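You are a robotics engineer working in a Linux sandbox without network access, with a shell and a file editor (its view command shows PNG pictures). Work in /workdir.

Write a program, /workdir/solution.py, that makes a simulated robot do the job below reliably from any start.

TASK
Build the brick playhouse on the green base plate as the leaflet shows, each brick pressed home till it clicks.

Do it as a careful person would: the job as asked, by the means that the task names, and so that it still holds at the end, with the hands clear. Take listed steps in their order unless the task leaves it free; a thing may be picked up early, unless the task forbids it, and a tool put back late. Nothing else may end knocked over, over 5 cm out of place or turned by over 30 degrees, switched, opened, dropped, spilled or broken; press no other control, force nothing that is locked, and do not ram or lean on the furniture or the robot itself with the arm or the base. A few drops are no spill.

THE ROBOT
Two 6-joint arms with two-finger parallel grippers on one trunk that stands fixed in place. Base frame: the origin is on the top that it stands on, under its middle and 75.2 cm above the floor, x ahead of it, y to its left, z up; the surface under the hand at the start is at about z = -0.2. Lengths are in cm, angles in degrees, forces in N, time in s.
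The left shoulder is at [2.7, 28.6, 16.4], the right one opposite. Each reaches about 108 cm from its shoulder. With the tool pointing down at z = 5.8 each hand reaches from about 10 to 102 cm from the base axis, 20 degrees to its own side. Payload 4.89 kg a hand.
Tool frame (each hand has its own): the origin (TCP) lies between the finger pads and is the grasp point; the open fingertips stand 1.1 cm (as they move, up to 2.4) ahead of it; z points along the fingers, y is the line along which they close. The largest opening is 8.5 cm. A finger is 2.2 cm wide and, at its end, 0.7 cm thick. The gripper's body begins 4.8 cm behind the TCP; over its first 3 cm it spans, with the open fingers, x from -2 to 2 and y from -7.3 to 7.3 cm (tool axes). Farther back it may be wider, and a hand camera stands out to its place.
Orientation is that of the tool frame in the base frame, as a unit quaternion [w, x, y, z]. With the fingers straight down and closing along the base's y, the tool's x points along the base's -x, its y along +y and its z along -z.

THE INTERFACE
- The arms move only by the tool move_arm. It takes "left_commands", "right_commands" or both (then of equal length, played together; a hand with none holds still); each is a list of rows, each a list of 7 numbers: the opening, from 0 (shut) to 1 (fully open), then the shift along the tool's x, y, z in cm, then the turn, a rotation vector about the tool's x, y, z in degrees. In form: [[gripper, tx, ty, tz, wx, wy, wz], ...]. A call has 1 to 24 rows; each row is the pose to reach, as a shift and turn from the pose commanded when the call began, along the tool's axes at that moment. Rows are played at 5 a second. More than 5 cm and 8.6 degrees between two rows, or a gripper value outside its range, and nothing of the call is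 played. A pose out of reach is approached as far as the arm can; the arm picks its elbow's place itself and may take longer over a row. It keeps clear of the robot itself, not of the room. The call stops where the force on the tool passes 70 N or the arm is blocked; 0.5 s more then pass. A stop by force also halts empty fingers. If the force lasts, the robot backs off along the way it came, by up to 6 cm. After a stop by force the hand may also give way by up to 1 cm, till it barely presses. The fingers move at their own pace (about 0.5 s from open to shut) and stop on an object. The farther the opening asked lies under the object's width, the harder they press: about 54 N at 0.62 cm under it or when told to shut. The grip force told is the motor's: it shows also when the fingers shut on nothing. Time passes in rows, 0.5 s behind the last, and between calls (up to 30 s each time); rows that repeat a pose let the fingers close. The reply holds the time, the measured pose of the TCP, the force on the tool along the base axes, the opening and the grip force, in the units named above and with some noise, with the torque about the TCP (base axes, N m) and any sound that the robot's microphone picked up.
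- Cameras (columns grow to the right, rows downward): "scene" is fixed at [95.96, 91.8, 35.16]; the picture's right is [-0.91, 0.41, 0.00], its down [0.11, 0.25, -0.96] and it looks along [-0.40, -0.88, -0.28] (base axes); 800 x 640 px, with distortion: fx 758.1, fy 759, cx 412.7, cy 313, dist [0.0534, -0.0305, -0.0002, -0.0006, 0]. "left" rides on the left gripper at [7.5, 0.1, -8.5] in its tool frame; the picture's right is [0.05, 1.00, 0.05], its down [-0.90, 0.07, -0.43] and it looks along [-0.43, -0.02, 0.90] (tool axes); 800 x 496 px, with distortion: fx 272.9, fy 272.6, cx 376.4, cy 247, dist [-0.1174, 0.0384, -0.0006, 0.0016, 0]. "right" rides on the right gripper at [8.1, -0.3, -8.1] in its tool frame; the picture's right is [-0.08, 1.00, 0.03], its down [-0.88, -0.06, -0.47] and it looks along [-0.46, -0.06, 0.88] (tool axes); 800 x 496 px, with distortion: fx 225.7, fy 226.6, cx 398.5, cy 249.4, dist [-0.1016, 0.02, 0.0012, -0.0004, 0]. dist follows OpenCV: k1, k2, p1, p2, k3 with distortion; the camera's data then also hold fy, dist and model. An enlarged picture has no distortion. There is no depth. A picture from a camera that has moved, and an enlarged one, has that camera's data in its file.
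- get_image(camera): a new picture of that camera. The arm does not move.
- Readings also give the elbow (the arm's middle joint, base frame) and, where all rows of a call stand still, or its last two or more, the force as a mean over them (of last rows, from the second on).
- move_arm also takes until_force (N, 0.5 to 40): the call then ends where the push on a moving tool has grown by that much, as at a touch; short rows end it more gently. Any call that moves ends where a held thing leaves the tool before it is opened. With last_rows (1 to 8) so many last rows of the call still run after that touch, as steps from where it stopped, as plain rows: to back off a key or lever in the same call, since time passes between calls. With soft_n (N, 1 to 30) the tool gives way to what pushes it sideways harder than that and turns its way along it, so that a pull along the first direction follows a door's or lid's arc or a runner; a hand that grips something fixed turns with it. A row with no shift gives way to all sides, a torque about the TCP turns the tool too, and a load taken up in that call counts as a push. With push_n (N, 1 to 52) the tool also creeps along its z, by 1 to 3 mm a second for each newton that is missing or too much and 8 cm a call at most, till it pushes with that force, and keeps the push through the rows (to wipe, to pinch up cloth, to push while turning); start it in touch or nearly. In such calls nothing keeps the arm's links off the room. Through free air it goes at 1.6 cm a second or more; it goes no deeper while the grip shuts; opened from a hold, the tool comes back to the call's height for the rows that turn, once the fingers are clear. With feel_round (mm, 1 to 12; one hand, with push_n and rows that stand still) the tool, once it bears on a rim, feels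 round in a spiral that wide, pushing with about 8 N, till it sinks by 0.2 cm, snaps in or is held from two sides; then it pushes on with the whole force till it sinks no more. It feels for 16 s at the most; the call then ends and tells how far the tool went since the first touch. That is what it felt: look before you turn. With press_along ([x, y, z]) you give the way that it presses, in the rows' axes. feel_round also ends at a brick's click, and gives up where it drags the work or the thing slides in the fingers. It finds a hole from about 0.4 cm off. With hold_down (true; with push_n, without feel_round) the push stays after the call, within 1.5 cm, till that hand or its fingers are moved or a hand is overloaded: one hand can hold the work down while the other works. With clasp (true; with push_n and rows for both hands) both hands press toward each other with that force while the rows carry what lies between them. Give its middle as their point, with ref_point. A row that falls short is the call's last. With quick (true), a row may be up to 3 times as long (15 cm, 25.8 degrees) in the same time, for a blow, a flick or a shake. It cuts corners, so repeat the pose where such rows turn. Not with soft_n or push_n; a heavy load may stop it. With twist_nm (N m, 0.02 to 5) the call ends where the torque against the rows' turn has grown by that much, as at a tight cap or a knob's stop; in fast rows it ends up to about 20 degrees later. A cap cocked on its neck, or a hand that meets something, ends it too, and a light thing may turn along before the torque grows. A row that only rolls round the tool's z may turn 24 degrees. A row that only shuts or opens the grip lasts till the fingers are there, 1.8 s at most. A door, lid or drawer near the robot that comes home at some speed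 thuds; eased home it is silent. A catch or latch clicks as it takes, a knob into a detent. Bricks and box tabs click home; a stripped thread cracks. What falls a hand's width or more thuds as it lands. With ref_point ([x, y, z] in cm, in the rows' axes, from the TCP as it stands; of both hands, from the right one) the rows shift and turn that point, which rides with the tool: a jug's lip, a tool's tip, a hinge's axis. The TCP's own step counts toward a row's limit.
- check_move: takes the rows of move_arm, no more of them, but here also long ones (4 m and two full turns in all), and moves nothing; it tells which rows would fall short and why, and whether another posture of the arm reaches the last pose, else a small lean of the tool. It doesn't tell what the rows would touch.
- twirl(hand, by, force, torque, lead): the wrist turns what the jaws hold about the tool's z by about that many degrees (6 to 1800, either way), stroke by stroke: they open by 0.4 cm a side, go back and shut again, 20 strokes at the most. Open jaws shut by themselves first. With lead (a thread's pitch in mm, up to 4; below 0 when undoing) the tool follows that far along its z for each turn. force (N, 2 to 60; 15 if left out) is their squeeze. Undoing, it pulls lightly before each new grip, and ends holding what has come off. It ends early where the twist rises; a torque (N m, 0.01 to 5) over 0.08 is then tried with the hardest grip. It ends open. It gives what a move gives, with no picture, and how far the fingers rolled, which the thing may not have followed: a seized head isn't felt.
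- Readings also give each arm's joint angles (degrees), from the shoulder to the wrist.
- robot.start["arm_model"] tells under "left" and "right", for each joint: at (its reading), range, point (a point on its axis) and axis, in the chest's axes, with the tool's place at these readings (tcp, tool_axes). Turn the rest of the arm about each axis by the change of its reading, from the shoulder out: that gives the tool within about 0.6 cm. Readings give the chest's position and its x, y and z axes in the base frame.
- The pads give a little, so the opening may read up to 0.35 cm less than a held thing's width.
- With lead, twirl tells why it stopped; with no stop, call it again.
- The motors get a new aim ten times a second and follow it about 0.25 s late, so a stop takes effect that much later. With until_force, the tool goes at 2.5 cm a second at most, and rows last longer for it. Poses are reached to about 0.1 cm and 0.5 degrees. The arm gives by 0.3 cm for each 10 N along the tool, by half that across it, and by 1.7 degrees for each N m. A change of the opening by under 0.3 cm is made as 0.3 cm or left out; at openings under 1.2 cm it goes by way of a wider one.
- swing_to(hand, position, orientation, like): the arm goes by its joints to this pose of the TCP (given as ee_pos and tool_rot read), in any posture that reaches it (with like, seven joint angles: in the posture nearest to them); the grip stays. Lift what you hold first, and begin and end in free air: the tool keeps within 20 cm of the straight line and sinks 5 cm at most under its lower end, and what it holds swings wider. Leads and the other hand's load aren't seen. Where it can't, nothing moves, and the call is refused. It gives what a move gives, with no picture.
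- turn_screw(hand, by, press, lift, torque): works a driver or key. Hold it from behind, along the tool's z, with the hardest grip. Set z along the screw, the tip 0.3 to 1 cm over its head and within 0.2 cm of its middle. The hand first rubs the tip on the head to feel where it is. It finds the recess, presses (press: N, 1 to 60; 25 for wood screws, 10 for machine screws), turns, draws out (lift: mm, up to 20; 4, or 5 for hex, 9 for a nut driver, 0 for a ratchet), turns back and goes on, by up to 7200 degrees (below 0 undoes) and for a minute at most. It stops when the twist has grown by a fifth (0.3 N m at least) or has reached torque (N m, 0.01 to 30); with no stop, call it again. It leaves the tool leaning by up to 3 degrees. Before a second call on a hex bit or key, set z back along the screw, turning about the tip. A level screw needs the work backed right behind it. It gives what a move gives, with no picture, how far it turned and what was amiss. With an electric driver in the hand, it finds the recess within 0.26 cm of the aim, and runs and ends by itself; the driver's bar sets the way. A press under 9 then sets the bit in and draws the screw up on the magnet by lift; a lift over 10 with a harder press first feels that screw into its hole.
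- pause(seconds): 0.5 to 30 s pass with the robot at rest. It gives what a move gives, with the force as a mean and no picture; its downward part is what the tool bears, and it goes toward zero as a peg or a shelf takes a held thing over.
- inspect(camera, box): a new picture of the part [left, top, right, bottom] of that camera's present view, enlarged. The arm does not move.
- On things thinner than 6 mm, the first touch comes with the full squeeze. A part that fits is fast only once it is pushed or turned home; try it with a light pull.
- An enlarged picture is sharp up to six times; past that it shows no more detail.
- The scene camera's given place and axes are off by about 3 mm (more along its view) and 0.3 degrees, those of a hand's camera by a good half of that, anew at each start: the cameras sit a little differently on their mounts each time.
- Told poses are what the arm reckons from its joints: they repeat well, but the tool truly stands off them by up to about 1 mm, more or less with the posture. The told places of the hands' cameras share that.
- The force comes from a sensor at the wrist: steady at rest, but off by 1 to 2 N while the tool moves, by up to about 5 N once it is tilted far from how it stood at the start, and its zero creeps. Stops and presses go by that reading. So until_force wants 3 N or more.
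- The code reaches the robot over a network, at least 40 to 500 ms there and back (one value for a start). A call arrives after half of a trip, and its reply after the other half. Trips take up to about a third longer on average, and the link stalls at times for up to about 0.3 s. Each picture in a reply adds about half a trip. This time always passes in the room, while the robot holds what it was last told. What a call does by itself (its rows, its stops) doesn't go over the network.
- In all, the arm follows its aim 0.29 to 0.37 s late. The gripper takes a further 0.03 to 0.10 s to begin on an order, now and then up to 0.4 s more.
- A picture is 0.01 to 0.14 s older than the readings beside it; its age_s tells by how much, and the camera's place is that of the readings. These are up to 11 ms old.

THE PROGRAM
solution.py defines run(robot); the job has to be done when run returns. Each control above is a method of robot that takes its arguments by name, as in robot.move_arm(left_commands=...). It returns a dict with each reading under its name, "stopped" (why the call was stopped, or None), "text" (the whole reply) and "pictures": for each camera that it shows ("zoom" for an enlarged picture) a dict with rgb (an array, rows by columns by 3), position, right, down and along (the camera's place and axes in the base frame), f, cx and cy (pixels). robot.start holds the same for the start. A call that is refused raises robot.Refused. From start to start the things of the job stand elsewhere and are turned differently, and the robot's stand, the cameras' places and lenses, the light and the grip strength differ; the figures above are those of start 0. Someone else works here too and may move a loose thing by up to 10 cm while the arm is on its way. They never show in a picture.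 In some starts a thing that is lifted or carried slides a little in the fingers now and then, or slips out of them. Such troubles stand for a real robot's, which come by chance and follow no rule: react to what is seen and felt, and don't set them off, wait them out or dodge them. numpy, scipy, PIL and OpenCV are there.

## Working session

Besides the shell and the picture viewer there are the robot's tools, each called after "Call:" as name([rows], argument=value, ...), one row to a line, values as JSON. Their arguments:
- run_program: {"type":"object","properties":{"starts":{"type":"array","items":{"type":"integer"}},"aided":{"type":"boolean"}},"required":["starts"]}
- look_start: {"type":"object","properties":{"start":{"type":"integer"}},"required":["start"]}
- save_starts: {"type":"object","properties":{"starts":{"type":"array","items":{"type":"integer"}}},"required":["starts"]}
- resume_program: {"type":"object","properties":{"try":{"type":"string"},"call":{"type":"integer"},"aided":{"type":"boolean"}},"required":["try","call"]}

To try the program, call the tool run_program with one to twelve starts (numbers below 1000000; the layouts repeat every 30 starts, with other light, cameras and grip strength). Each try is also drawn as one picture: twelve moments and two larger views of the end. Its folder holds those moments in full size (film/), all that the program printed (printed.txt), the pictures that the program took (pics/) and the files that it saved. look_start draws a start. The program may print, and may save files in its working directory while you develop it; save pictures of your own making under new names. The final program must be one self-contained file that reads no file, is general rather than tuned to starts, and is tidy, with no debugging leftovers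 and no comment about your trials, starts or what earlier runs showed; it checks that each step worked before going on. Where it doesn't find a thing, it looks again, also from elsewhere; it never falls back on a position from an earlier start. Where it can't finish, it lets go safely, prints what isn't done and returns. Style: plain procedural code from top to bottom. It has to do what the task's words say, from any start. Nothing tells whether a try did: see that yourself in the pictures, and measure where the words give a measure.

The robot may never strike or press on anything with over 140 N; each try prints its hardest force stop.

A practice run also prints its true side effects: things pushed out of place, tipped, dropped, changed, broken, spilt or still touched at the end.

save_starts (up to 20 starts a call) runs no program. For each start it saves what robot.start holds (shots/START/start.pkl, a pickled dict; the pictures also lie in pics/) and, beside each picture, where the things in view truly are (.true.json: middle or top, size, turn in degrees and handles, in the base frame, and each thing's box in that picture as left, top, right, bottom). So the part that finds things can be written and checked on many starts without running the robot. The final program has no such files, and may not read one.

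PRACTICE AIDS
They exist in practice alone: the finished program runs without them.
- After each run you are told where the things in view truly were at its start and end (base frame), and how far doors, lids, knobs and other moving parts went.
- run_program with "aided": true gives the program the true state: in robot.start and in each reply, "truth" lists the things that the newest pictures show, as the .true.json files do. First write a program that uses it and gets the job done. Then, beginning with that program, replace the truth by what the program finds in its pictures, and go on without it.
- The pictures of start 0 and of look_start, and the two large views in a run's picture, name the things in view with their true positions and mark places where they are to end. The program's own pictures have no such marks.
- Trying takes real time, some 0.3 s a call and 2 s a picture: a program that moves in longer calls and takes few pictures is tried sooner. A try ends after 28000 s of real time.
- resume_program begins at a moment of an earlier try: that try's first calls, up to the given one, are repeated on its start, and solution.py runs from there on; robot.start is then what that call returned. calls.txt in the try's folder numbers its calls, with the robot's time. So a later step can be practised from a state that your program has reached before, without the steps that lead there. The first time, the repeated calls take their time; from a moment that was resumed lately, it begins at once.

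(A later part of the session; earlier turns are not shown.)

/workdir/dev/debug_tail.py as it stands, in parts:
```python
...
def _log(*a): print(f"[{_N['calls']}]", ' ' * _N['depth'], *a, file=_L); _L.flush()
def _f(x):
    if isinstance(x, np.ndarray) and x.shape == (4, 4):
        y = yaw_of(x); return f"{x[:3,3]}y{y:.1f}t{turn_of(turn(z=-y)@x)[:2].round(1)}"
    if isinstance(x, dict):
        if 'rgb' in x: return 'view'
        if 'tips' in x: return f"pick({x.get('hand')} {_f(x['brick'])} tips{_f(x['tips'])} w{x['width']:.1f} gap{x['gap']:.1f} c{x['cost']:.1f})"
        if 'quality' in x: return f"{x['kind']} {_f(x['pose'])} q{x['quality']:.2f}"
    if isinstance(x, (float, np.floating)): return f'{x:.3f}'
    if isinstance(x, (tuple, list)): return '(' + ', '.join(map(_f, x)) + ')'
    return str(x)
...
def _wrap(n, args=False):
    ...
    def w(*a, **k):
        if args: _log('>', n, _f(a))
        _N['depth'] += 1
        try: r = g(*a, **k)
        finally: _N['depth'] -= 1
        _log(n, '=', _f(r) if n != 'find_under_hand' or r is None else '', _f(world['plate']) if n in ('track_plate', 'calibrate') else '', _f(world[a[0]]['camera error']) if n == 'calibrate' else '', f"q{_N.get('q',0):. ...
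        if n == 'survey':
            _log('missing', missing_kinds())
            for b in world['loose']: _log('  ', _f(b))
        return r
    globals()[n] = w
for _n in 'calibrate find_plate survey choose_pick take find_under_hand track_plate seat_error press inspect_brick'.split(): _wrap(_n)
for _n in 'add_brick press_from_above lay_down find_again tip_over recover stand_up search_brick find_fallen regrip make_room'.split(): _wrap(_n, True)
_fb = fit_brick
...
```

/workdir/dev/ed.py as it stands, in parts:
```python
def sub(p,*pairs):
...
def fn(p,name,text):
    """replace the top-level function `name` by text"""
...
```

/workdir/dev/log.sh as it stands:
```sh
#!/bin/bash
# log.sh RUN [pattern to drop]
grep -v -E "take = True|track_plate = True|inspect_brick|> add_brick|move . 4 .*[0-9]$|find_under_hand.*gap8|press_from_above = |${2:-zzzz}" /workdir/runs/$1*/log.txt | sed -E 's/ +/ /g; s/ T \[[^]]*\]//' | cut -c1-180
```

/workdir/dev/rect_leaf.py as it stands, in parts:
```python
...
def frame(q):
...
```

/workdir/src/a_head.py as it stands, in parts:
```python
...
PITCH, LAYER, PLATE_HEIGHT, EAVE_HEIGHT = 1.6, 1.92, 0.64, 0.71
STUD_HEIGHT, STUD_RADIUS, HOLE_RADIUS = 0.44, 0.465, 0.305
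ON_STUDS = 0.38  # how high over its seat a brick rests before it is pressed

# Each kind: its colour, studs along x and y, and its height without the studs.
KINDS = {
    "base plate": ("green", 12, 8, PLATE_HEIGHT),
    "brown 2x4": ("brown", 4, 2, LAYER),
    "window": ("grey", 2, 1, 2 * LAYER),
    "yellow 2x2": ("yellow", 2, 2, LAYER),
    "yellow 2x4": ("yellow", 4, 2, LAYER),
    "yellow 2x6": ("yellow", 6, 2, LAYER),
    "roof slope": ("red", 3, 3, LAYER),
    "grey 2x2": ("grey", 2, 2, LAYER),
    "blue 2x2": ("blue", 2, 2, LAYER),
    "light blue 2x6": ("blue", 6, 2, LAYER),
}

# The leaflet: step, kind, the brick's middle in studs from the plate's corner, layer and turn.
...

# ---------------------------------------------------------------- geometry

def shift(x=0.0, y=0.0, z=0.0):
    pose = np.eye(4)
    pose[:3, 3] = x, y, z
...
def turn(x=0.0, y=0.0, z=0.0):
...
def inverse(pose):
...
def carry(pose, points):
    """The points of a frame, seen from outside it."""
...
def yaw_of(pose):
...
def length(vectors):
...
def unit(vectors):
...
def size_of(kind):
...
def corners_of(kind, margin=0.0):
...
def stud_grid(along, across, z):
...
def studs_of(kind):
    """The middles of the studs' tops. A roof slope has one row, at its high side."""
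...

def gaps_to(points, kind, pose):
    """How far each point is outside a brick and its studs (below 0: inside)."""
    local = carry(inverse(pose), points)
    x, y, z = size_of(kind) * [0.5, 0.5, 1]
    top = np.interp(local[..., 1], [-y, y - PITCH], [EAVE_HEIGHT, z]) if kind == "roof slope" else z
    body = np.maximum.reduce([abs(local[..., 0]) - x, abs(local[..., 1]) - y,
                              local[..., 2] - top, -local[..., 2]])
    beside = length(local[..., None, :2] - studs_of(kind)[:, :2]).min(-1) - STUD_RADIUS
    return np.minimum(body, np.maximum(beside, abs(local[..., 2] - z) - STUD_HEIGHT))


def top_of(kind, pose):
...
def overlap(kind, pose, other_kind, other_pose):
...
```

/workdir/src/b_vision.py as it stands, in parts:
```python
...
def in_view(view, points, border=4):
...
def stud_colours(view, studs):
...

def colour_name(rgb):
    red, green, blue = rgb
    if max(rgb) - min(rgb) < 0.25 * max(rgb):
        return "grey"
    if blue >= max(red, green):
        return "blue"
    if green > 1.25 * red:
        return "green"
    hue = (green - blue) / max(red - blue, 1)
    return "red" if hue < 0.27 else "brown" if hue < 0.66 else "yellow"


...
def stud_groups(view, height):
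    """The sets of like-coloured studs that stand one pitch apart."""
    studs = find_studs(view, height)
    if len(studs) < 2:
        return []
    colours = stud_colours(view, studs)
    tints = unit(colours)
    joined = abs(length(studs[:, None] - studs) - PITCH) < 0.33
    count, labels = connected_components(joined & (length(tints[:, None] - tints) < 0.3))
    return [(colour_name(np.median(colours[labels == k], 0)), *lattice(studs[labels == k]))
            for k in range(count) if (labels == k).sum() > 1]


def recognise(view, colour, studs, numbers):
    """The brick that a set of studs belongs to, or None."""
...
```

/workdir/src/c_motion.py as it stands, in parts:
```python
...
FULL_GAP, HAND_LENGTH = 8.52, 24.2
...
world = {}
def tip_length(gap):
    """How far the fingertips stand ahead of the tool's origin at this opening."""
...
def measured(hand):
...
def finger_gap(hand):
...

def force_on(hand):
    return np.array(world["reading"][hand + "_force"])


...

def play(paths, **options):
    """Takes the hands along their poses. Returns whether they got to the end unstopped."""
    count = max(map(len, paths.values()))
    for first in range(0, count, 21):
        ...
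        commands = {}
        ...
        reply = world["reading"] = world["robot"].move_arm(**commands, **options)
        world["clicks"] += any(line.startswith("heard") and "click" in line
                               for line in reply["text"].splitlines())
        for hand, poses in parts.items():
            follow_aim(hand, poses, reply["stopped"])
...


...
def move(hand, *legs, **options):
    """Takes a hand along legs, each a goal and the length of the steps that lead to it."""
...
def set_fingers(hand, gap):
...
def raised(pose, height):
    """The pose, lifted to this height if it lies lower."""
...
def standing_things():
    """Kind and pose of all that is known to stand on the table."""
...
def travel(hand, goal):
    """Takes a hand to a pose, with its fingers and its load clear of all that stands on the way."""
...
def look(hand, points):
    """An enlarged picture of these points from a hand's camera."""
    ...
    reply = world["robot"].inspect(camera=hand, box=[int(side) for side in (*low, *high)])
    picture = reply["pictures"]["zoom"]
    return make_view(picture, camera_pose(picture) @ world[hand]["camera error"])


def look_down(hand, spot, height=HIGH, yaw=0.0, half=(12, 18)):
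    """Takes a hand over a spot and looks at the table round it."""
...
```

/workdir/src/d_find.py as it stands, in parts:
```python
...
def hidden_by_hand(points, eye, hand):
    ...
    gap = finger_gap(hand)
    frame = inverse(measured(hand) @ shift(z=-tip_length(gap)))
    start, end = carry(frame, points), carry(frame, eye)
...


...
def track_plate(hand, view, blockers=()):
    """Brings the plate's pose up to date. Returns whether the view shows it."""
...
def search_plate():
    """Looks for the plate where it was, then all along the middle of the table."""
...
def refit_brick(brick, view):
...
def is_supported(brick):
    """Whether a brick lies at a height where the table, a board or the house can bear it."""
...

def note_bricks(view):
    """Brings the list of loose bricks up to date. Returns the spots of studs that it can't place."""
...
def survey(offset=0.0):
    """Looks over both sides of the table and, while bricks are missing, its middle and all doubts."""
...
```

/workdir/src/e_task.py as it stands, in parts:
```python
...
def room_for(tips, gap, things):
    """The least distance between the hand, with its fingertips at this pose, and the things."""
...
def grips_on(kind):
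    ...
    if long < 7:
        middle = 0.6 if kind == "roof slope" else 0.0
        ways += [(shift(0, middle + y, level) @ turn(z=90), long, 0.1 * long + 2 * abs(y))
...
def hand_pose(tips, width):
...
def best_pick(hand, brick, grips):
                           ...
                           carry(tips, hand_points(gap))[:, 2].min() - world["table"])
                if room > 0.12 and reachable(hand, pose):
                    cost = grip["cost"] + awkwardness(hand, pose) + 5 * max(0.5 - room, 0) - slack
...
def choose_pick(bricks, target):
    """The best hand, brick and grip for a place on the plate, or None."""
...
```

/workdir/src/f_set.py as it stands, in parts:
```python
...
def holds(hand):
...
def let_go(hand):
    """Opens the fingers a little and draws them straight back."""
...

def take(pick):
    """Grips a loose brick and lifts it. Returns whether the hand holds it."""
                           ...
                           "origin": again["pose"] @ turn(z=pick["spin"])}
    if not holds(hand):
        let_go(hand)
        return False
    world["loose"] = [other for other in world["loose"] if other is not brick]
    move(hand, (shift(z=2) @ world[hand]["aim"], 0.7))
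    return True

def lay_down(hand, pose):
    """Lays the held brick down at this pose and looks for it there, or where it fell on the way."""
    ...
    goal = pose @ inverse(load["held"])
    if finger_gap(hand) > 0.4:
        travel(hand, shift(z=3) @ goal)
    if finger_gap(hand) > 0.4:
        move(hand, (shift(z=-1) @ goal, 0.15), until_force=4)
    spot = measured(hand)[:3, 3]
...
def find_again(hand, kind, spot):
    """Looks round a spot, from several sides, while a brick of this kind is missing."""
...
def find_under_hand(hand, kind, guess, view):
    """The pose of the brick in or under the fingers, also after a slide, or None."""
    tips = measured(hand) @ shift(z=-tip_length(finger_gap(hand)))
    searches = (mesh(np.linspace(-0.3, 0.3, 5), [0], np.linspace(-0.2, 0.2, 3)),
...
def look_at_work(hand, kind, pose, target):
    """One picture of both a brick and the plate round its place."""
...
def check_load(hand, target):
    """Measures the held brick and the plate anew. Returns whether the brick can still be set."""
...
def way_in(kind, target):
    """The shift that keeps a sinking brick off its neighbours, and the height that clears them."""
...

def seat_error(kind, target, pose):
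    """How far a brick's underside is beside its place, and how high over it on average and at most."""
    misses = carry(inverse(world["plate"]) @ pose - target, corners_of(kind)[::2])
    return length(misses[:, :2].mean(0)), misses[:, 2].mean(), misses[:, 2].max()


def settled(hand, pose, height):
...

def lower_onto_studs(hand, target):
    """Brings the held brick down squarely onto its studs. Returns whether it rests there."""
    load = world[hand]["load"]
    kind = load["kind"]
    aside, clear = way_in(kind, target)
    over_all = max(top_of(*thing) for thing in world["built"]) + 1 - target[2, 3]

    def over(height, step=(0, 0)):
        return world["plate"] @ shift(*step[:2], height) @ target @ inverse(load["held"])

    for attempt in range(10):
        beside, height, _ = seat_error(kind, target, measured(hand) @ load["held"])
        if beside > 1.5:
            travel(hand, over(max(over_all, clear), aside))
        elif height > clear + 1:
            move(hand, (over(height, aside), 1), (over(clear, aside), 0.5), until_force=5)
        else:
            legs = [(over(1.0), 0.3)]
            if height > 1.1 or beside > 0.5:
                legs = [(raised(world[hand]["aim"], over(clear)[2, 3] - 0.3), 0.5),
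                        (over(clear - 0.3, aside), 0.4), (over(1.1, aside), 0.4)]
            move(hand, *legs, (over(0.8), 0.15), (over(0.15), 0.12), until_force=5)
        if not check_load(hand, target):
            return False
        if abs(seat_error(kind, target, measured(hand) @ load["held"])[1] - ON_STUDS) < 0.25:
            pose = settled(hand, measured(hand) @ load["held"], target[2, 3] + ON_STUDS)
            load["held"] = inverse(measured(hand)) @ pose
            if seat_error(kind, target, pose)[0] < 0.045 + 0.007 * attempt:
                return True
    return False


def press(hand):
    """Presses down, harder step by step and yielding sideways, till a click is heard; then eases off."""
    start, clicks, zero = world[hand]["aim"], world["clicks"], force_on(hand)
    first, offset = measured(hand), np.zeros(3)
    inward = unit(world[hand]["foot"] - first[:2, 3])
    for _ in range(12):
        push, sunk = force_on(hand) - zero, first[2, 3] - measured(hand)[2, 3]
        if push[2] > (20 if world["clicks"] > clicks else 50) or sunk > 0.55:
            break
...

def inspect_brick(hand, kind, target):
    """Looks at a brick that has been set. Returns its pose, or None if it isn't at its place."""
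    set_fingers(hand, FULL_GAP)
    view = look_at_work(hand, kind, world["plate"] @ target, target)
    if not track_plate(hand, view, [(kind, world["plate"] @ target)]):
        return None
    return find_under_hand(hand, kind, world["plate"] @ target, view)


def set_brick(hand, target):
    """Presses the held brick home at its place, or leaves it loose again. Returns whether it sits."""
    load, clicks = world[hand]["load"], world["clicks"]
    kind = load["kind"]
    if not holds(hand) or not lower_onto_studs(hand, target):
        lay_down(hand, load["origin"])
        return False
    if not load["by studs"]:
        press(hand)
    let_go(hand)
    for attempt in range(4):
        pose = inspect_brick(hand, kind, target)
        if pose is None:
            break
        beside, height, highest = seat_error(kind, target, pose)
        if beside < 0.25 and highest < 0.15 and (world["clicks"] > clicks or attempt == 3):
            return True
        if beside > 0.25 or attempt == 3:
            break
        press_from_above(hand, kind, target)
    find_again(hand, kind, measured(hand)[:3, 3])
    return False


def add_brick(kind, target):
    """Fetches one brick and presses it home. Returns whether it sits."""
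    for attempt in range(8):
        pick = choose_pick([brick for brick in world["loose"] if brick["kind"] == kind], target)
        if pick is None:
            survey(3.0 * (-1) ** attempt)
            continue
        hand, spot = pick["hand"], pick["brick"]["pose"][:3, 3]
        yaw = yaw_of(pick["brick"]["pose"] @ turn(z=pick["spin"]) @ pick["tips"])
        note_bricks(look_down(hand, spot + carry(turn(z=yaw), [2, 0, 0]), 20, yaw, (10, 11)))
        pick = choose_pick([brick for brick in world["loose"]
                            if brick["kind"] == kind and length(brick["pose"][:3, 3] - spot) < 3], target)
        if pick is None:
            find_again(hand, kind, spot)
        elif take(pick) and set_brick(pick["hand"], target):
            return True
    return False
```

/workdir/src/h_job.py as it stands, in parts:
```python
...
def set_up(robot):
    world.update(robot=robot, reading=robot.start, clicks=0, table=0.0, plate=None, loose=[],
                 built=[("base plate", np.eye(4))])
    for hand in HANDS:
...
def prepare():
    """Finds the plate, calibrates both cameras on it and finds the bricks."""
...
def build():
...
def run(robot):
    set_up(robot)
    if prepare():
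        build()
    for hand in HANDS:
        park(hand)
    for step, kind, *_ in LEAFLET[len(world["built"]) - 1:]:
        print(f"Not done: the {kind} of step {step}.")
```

```bash
cd /workdir && grep -h -o "heard:.*" runs/*/log.txt runs/*/printed.txt | cut -c1-60| sort | uniq -c; grep -h -o "stopped in row.*" runs/*/log.txt | sed -E 's/[0-9]+/N/g' | sort | uniq -c | cut -c1-220; bash dev/log.sh 015_start8 "seat_error|find_under" | sed -n '/=== brick 12/,/=== brick 13/p' | head -70 | cut -c1-110 | grep -v -E "move r \[.*gap 0.0$"; head -c 1500 runs/015_start8/calls.txt | tail -c 500
```

```text
     68 heard: click
      1 heard: click stopped in row 12 (right hand): the held thing 
      1 heard: click', "stopped in row 7 (left hand): the force on t
      3 heard: click', 'stopped in row 8 (']
      1 heard: click']
      1 heard: pop
      1 heard: pop stopped in row 12 
      1 heard: pop stops so far: 2, the hardest at 86 N stopped in r
     66 stopped in row N 
     10 stopped in row N ']
     29 stopped in row N (
      9 stopped in row N (']
      3 stopped in row N (right hand): the force on the tool passed its limit at N N (the readings are from after the stop); the commanded pose is now the measured one
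      2 stopped in row N (right hand): the held thing left the tool; the commanded pose is now the measured one
[315] === brick 12 t 541.3 real 663
[315] choose_pick = pick(right roof slope [ 60.27 -18.38 -0.16]y53.8t[ 0.1 -0.2] q0.98 tips[0. 0.6 0.92]y-90.0
[318] choose_pick = pick(right roof slope [ 60.28 -18.39 -0.08]y53.8t[0. 0.2] q0.97 tips[0. 0.6 0.92]y-90.0t[0
[327] move r 5 [47.56 -2.42 8.89]y-88.1t[-0.3 -0.2] F [0.4, 0.3, 1.5] gap 4.76 stopped in row 13 
[329] move r [47.53 -2.44 8.89]y-88.1t[-0.4 0.1] F [-0.2, 0.7, 7.7] gap 4.76
[330] move r [47.55 -2.44 8.88]y-87.9t[-0.5 0.2] F [-0.8, 0.0, 14.7] gap 4.76
[331] move r [47.56 -2.43 8.88]y-88.1t[-0.5 0.2] F [-2.2, -0.7, 21.8] gap 4.76
[332] move r [47.54 -2.45 8.86]y-88.1t[0. 0.3] F [-0.8, -0.9, 28.3] gap 4.76
[333] move r [47.61 -2.46 8.66]y-88.1t[0.1 0.7] F [0.9, -0.7, 28.5] gap 4.81
[334] move r [47.61 -2.48 8.55]y-88.1t[0.1 0.7] F [1.2, 0.6, 33.0] gap 4.84
[335] move r [47.61 -2.5 8.05]y-88.1t[0.1 0.7] F [-1.6, 0.8, 29.4] gap 4.87
[336] press = False 
[340] > press_from_above (right, roof slope, [-7.2 2.4 6.4]y-90.0t[0. 0.])
[342] move r 5 [47.52 -1.31 10.55]y-88.1t[-0.1 0.1] F [1.0, 0.4, 1.4] gap 0.0 stopped in row 11 
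[351] move r [47.45 -1.25 10.21]y-88.1t[1. 0.3] F [-3.2, 2.0, 53.9] gap 0.0 heard: click
[352] press = True 
[355] > press_from_above (right, roof slope, [-7.2 2.4 6.4]y-90.0t[0. 0.])
[357] move r 5 [47.53 -1.59 10.27]y-88.1t[ 0.1 -0.1] F [0.7, -0.2, 1.6] gap 0.0 stopped in row 11 
[366] press = False 
[369] > press_from_above (right, roof slope, [-7.2 2.4 6.4]y-90.0t[0. 0.])
[371] move r 5 [47.6 -1.51 10.26]y-88.1t[-0.2 0. ] F [0.5, -0.4, 1.0] gap 0.0 stopped in row 11 
[380] press = False 
[383] > find_again (right, roof slope, [47.5 -1.57 14.19])
[385] find_again = None 
[385] choose_pick = pick(right roof slope [ 52.62 -27.4 -0.17]y33.7t[-0.2 0.1] q0.99 tips[0. 0.6 0.92]y-90.0t[
[387] choose_pick = pick(right roof slope [ 52.58 -27.36 -0.08]y33.6t[-0.1 0.1] q1.00 tips[0. 0.6 0.92]y-90.0t
[394] move r [47.55 -2.59 10.9 ]y-87.7t[0.1 0.1] F [0.4, -2.4, 9.1] gap 4.76
[396] move r 5 [47.52 -2.56 10.79]y-87.7t[-0.1 0.1] F [0.4, -0.2, -1.4] gap 4.76 stopped in row 4 (
[398] move r 5 [47.58 -2.61 10.69]y-87.7t[-0.3 -0.5] F [-0.2, -0.2, -1.6] gap 4.76 stopped in row 4 (
[400] move r 5 [47.53 -2.67 10.59]y-87.7t[-0.1 -0.7] F [0.6, 0.8, 0.7] gap 4.76 stopped in row 5 (
[402] move r 5 [47.52 -2.72 10.59]y-87.7t[-0. -0.6] F [-0.3, 0.3, 0.4] gap 4.76 stopped in row 4 (
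[404] move r 5 [47.55 -2.95 10.6 ]y-87.8t[-0. -0.5] F [0.7, 0.8, 0.5] gap 4.76 stopped in row 4 (
[406] move r 5 [47.54 -3.03 10.57]y-87.7t[-0. -0.3] F [0.4, 0.4, 1.0] gap 4.76 stopped in row 4 (
[408] move r 5 [47.59 -3.24 10.57]y-87.7t[-0.1 -0.2] F [0.3, -0.4, -0.1] gap 4.76 stopped in row 4 (
[410] move r 5 [47.58 -3.43 10.58]y-87.6t[-0.2 0. ] F [-0.4, 1.0, -0.2] gap 4.76 stopped in row 4 (
[412] move r 5 [47.59 -3.58 10.6 ]y-87.7t[-0.1 0.1] F [0.1, 0.9, 0.4] gap 4.76 stopped in row 4 (
[413] > lay_down (right, [ 52.59 -27.4 -0.16]y33.5t[-0.1 0. ])
[414] move r [ 52.9 -26.97 9.5 ]y-56.1t[ 3.1 -1.2] F [-0.2, 0.4, 3.6] gap 6.32 heard: click stopped in row 12 
[415] move r 4 [ 52.99 -26.99 10.26]y-56.1t[ 3.7 -1.1] F [0.0, 1.6, 2.6] gap 5.39 stopped in row 1 (
[417] > find_again (right, roof slope, [ 52.99 -26.99 10.26])
[425] find_again = None 
[425] lay_down = None 
[425] choose_pick = pick(right roof slope [ 61.92 -29.15 0.46]y7.9t[-0.2 2.7] q0.82 tips[0. 0.6 0.92]y-90.0t[0
[427] choose_pick = pick(right roof slope [ 62.25 -28.94 -0.17]y6.6t[-0.5 -0.3] q0.87 tips[0. 0.6 0.92]y-90.0t
[428] move r [ 62.13 -28.89 8.8 ]y-83.0t[-0.8 -0.6] F [0.5, -0.2, 3.7] gap 8.55 stops so far: 1, the hardest a
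[430] move r [ 62.17 -28.6 7.73]y-83.3t[-4.7 0.6] F [1.6, -0.2, 3.7] gap 8.32 heard: pop stops so far: 2, the 
_arm
56 100.5 s move_arm
57 102.0 s move_arm
58 103.5 s move_arm
59 108.0 s move_arm
60 108.2 s inspect
61 112.3 s move_arm
62 112.5 s inspect
63 114.0 s move_arm
64 115.4 s move_arm
65 116.7 s move_arm
66 118.0 s move_arm
67 119.3 s move_arm
68 120.8 s move_arm
69 122.1 s move_arm
70 123.6 s move_arm
71 125.3 s move_arm
72 125.5 s inspect
73 129.3 s move_arm
74 129.5 s inspect
75 132.2 s move_arm
76 132.4 s inspect
77 134.1 s move_arm
78 137.8 s move_arm
79 139.3 s move_arm
80 140.9 s move_arm
```

```bash
cd /workdir && cat > /tmp/e1.py <<'EOF'
exec(open('dev/ed.py').read())
sub('a_head.py','''# Each kind: its colour, studs along x and y, and its height without the studs.
KINDS = {
    "base plate": ("green", 12, 8, PLATE_HEIGHT),
    "brown 2x4": ("brown", 4, 2, LAYER),
    "window": ("grey", 2, 1, 2 * LAYER),
    "yellow 2x2": ("yellow", 2, 2, LAYER),
    "yellow 2x4": ("yellow", 4, 2, LAYER),
    "yellow 2x6": ("yellow", 6, 2, LAYER),
    "roof slope": ("red", 3, 3, LAYER),
    "grey 2x2": ("grey", 2, 2, LAYER),
    "blue 2x2": ("blue", 2, 2, LAYER),
    "light blue 2x6": ("blue", 6, 2, LAYER),
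}
''','''# Each kind: its sort of colour, studs along x and y, and its height without the studs.
KINDS = {
    "base plate": ("green", 12, 8, PLATE_HEIGHT),
    "brown 2x4": ("warm", 4, 2, LAYER),
    "window": ("cool", 2, 1, 2 * LAYER),
    "yellow 2x2": ("warm", 2, 2, LAYER),
    "yellow 2x4": ("warm", 4, 2, LAYER),
    "yellow 2x6": ("warm", 6, 2, LAYER),
    "roof slope": ("warm", 3, 3, LAYER),
    "grey 2x2": ("cool", 2, 2, LAYER),
    "blue 2x2": ("cool", 2, 2, LAYER),
    "light blue 2x6": ("cool", 6, 2, LAYER),
}
# Kinds that differ only in how vivid their colour is, the duller one first.
TWINS = [("brown 2x4", "yellow 2x4"), ("grey 2x2", "blue 2x2")]
''')
fn('b_vision.py','colour_name','''
def colour_sort(rgb):
    red, green, blue = rgb
    return "green" if green > max(1.25 * red, 1.1 * blue) else "warm" if red > 1.4 * blue else "cool"


def vividness(view, brick):
    """How strongly yellow or blue a brick's studs are; glare and shade only lessen it."""
    red, green, blue = stud_colours(view, carry(brick["pose"], studs_of(brick["kind"]))).T
    return np.median(np.maximum(green - blue, blue - red))
''')
sub('b_vision.py','colour_name(np.median','colour_sort(np.median')
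fn('d_find.py','note_bricks','''
def tell_twins_apart():
    """Names the bricks of like shape by comparing each with the most vivid of them so far."""
    for dull, vivid in TWINS:
        twins = [brick for brick in world["loose"] if brick["kind"] in (dull, vivid)]
        world["vivid"][vivid] = max([brick["vivid"] for brick in twins] + [world["vivid"].get(vivid, 125)])
        for brick in twins:
            brick["kind"] = vivid if brick["vivid"] > 0.43 * world["vivid"][vivid] else dull


def note_bricks(view):
    """Brings the list of loose bricks up to date. Returns the spots of studs that it can't place."""
    seen, unexplained = [], []
    for brick in world["loose"]:
        if in_view(view, carry(brick["pose"], corners_of(brick["kind"]))).all():
            again = refit_brick(brick, view)
            if again["quality"] < 0.35:
                continue
            brick = dict(brick, **again) if again["quality"] > brick["quality"] - 0.05 else brick
        seen.append(brick)
    for group in stud_groups(view, world["table"] + 3.1):
        brick = recognise(view, *group)
        if brick and is_supported(brick):
            before = [other["vivid"] for other in seen if length((other["pose"] - brick["pose"])[:3, 3]) < 0.6]
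            seen.append(dict(brick, vivid=max(before + [vividness(view, brick)])))
        elif group[0] != "green":
            unexplained.append(group[1].mean(0))
    world["loose"] = []
    for brick in sorted(seen, key=lambda b: -b["quality"] - 0.15 * np.log(len(studs_of(b["kind"])))):
        if not any(overlap(brick["kind"], brick["pose"], *thing) for thing in standing_things()):
            world["loose"].append(brick)
    tell_twins_apart()
    return unexplained
''')
sub('c_motion.py','''        world["clicks"] += any(line.startswith("heard") and "click" in line
                               for line in reply["text"].splitlines())
''','''        listen(reply)
''','''def play(paths''','''def listen(reply):
    """Counts the bricks that have clicked home and not popped up again."""
    for line in reply["text"].splitlines():
        if line.startswith("heard"):
            world["clicks"] += line.count("click") - line.count("pop")


def play(paths''','''    picture = reply["pictures"]["zoom"]
''','''    listen(reply)
    picture = reply["pictures"]["zoom"]
''','''def force_on(hand):''','''def fingertips(hand):
    return measured(hand) @ shift(z=-tip_length(finger_gap(hand)))


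def force_on(hand):''')
sub('d_find.py','frame = inverse(measured(hand) @ shift(z=-tip_length(gap)))','frame = inverse(fingertips(hand))')
sub('f_set.py','tips = measured(hand) @ shift(z=-tip_length(finger_gap(hand)))','tips = fingertips(hand)')
sub('e_task.py','middle = 0.6 if kind','middle = -0.6 if kind')
fn('f_set.py','seat_error','''
def seat_error(kind, target, pose):
    """How far a brick's underside is beside its place, and how high its corners are over it."""
    misses = carry(inverse(world["plate"]) @ pose - target, corners_of(kind)[::2])
    return length(misses[:, :2].mean(0)), misses[:, 2]
''')
fn('f_set.py','settled','''
def settle(hand, height):
    """Corrects the held brick's pose along the camera's line of sight to a known height over the plate."""
    load = world[hand]["load"]
    pose = measured(hand) @ load["held"]
    sight = carry(pose, [0, 0, LAYER]) - (measured(hand) @ world[hand]["mount"])[:3, 3]
    rise = height - (inverse(world["plate"]) @ pose)[2, 3]
    load["held"] = inverse(measured(hand)) @ shift(*sight * rise / sight[2]) @ pose
''')
fn('f_set.py','lower_onto_studs','''
def lower_onto_studs(hand, target):
    """Brings the held brick down squarely onto its studs. Returns whether it rests there."""
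    load, hindered = world[hand]["load"], 0
    kind = load["kind"]
    aside, clear = way_in(kind, target)
    over_all = max(top_of(*thing) for thing in world["built"]) + 1 - target[2, 3]

    def over(height, step=(0, 0)):
        return world["plate"] @ shift(*step[:2], height) @ target @ inverse(load["held"])

    def error():
        beside, heights = seat_error(kind, target, measured(hand) @ load["held"])
        return beside, heights.mean()

    for attempt in range(10):
        beside, height = error()
        if beside > 1.5:
            free = travel(hand, over(max(over_all, clear), aside))
        elif height > clear + 1:
            free = move(hand, (over(height, aside), 1), (over(clear, aside), 0.5), until_force=5)
        else:
            legs = [(over(1.0), 0.3)]
            if height > 1.1 or beside > 0.5:
                legs = [(raised(world[hand]["aim"], over(clear)[2, 3] - 0.3), 0.5),
                        (over(clear - 0.3, aside), 0.4), (over(1.1, aside), 0.4)]
            free = move(hand, *legs, (over(0.8), 0.15), (over(0.15), 0.12), until_force=5)
        if not check_load(hand, target):
            return False
        if abs(error()[1] - ON_STUDS) < 0.25:
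            settle(hand, target[2, 3] + ON_STUDS)
            if error()[0] < 0.045 + 0.007 * attempt:
                return True
        elif error()[1] < ON_STUDS and error()[0] < 0.15:
            return True
        else:
            hindered += not free
            if hindered == 3:
                return False
    return False
''')
fn('f_set.py','press','''
def studs_under(kind, target):
    """Where the studs stand that a brick takes in at its place, in its own frame."""
    studs = np.concatenate([carry(inverse(target) @ pose, studs_of(other)) for other, pose in world["built"]])
    studs -= [0, 0, STUD_HEIGHT]
    return studs[(abs(studs) < [*size_of(kind)[:2] / 2, 0.1]).all(1)]


def press(hand, most, wary=False):
    """Presses straight down, harder step by step, till a click is heard; then eases off.

    A wary press ends early on a brick that doesn't give at all. Returns whether it gave.
    """
    start, clicks, zero = world[hand]["aim"], world["clicks"], force_on(hand)
    first, offset = fingertips(hand)[:3, 3], np.zeros(3)
    inward = unit(world[hand]["foot"] - first[:2])
    for _ in range(14):
        push, drift = force_on(hand) - zero, fingertips(hand)[:3, 3] - first
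        gave = drift[2] < -0.025
        enough = 0.45 * most if world["clicks"] > clicks else most if gave or not wary else 17
        if push[2] > enough or drift[2] < -0.55 or length(drift[:2]) > 0.3:
            break
        offset += [*(0.012 * push[:2] - 0.7 * drift[:2] + 0.04 * inward), -0.3]
        if not move(hand, (shift(*offset) @ start, 0.16)):
            break
    move(hand, (measured(hand), 0.5))
    return gave
''')
fn('f_set.py','press_from_above','''
def press_from_above(hand, kind, target, pose):
    """Presses on a brick with the shut fingertips, over those of its studs that have farthest to go."""
    studs, place = studs_under(kind, target), world["plate"] @ target
    heights = carry(inverse(place) @ pose, studs)[:, 2]
    x, y, _ = np.average(studs, 0, heights - min(heights.min(), 0) + 0.03)
    quarters = round(yaw_of(inverse(place) @ world[hand]["aim"]) / 90)
    tips = shift(x, y, size_of(kind)[2] + STUD_HEIGHT)
    if kind == "roof slope":
        tips = shift(x, y - (1.1 if quarters % 2 else 0.7), slope_height(y))
    tips = tips @ turn(z=90 * quarters)
    if room_for(shift(z=0.2) @ target @ tips, 0, world["built"]) < 0:
        return
    goal = hand_pose(place @ tips, 0)
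    world[hand]["gap"] = 0.0
    travel(hand, shift(z=2.5) @ goal)
    move(hand, (shift(z=0.9) @ goal, 0.5), (shift(z=-0.4) @ goal, 0.12), until_force=5)
    if measured(hand)[2, 3] < goal[2, 3] + 0.8:
        press(hand, min(8 * len(studs) + 6, 52))
    move(hand, (shift(z=4.5) @ world[hand]["aim"], 1.6))
''')
fn('f_set.py','inspect_brick','''
def inspect_brick(hand, kind, target):
    """Looks at a brick that has been set, if need be anew from higher up. Returns its pose or None."""
    set_fingers(hand, FULL_GAP)
    for attempt in range(2):
        view = look_at_work(hand, kind, world["plate"] @ target, target)
        if track_plate(hand, view, [(kind, world["plate"] @ target)]):
            pose = find_under_hand(hand, kind, world["plate"] @ target, view)
            if pose is not None or attempt:
                return pose
        elif not search_plate():
            return None
        spot = carry(world["plate"] @ target, [0, 0, 11])
        travel(hand, shift(*spot) @ turn(z=yaw_of(world[hand]["aim"]) / 2))
    return None
''')
fn('f_set.py','set_brick','''
def set_brick(hand, target):
    """Sets the held brick on its studs, and presses it in if the grip allows. Returns whether it got there."""
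    load = world[hand]["load"]
    most = min(6.5 * len(studs_under(load["kind"], target)) + 5, 42)
    for attempt in range(4):
        if not holds(hand) or not lower_onto_studs(hand, target):
            lay_down(hand, load["origin"])
            return False
        if load["by studs"] or all_clicked() or press(hand, most, wary=attempt < 3):
            break
        settle(hand, target[2, 3] + STUD_HEIGHT + 0.03)
    let_go(hand)
    return True


def all_clicked():
    """Whether the bricks built so far and the one at hand have all been heard to click."""
    return world["clicks"] >= len(world["built"])


def press_home(hand, kind, target):
    """Presses a brick that has been set till it is seen and heard to be home.

    Returns False if the brick turns out to lie loose.
    """
    for attempt in range(6):
        pose = inspect_brick(hand, kind, target)
        if pose is None:
            find_again(hand, kind, carry(world["plate"], target[:3, 3]))
            return False
        beside, heights = seat_error(kind, target, pose)
        if beside < 0.25 and heights.max() < 0.15 and (all_clicked() or attempt > 3):
            return True
        if heights.min() > 0.2 and (beside > 0.15 or attempt > 1) or beside > 0.4:
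            vivid = world["vivid"].get(kind, 0)
            world["loose"].append({"kind": kind, "pose": pose, "quality": 0.8, "vivid": vivid})
            return False
        press_from_above(hand, kind, target, pose)
        for other, place in world["built"][:0:-1]:
            if attempt == 2 and not all_clicked():
                world["built"].append((kind, target))
                press_from_above(hand, other, place, world["plate"] @ place)
                world["built"].pop()
    raise GiveUp(f"The {kind} is stuck askew on its studs.")
''')
fn('f_set.py','add_brick','''
def add_brick(kind, target):
    """Fetches one brick and presses it home. Returns whether it sits."""
    world["clicks"], surveys = min(world["clicks"], len(world["built"]) - 1), [3.0, -3.0]
    for _ in range(10):
        bricks = [brick for brick in world["loose"] if brick["kind"] == kind]
        pick = choose_pick([brick for brick in bricks if over_plate(brick["pose"])] or bricks, target)
        if pick is None:
            if not surveys:
                break
            survey(surveys.pop())
            continue
        hand, spot = pick["hand"], pick["brick"]["pose"][:3, 3]
        yaw = yaw_of(pick["brick"]["pose"] @ turn(z=pick["spin"]) @ pick["tips"])
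        note_bricks(look_down(hand, spot + carry(turn(z=yaw), [2, 0, 0]), 20 + spot[2] / 2, yaw, (10, 11)))
        pick = choose_pick([brick for brick in world["loose"]
                            if brick["kind"] == kind and length(brick["pose"][:3, 3] - spot) < 3], target)
        if pick is None:
            find_again(hand, kind, spot)
        elif take(pick) and set_brick(pick["hand"], target) and press_home(pick["hand"], kind, target):
            return True
    return False
''')
sub('f_set.py','''def take(pick):''','''def over_plate(pose):
    return (abs((inverse(world["plate"]) @ pose)[:2, 3]) < size_of("base plate")[:2] / 2 + 2).all()


def lift(hand):
    """Lifts the held brick a little. Returns whether it came up without the plate."""
    start = world[hand]["aim"]
    move(hand, (shift(z=1.2) @ start, 0.5))
    if not over_plate(start) or start[2, 3] > world["table"] + 14:
        return True
    view = look(hand, carry(world["plate"], corners_of("base plate")))
    if track_plate(hand, view) and world["plate"][2, 3] < world["table"] + 0.35:
        return True
    move(hand, (start, 0.2), until_force=5)
    return False


def take(pick):''','''    if not holds(hand):
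        let_go(hand)
        return False
    world["loose"] = [other for other in world["loose"] if other is not brick]
    move(hand, (shift(z=2) @ world[hand]["aim"], 0.7))
''','''    if not holds(hand) or not lift(hand):
        let_go(hand)
        return False
    world["loose"] = [other for other in world["loose"] if other is not brick]
''','''    if finger_gap(hand) > 0.4:
        travel(hand, shift(z=3) @ goal)
    if finger_gap(hand) > 0.4:
        move(''','''    underside = carry(measured(hand) @ load["held"], stud_grid(*KINDS[load["kind"]][1:3], 0))
    touches = any(gaps_to(underside, *thing).min() < 0.1 for thing in standing_things())
    if finger_gap(hand) > 0.4 and (not touches or lift(hand)) and travel(hand, shift(z=3) @ goal):
        move(''')
sub('a_head.py','''def gaps_to(points''','''def slope_height(y):
    """The height of a roof slope's top, from its eave up to its row of studs."""
    half = size_of("roof slope")[1] / 2
    return np.interp(y, [-half, half - PITCH], [EAVE_HEIGHT, LAYER])


def gaps_to(points''','np.interp(local[..., 1], [-y, y - PITCH], [EAVE_HEIGHT, z]) if','slope_height(local[..., 1]) if',
'''

# ---------------------------------------------------------------- geometry
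''','''

class GiveUp(Exception):
    """The job can't be taken any further."""


# ---------------------------------------------------------------- geometry
''')
sub('e_task.py','if room > 0.12 and','if room > (0.03 if grip["by studs"] else 0.12) and')
sub('h_job.py','loose=[],\n','loose=[], vivid={},\n','''    if prepare():
        build()
''','''    try:
        if prepare():
            build()
    except (GiveUp, robot.Refused) as reason:
        print(reason)
''')
EOF
python3 /tmp/e1.py && python3 - <<'EOF'
import re
s=open('/workdir/dev/debug_tail.py').read()
s=s.replace("seat_error press inspect_brick'","seat_error press inspect_brick lift'").replace("""        _log(n, '=',""","""        if n == 'seat_error':
            if _N.get('se') == _f(r): return r
            _N['se'] = _f(r)
        _log(n, '=',""").replace("q{x['quality']:.2f}\"","q{x['quality']:.2f} v{x.get('vivid',0):.0f}\"")
open('/workdir/dev/debug_tail.py','w').write(s)
EOF
sed -i 's/take = True|/take = True|lift = True|/' dev/log.sh; python3 dev/build.py && python3 -m pyflakes solution.py 2>&1 | head
```

```text
python3.13: No module named pyflakes
```

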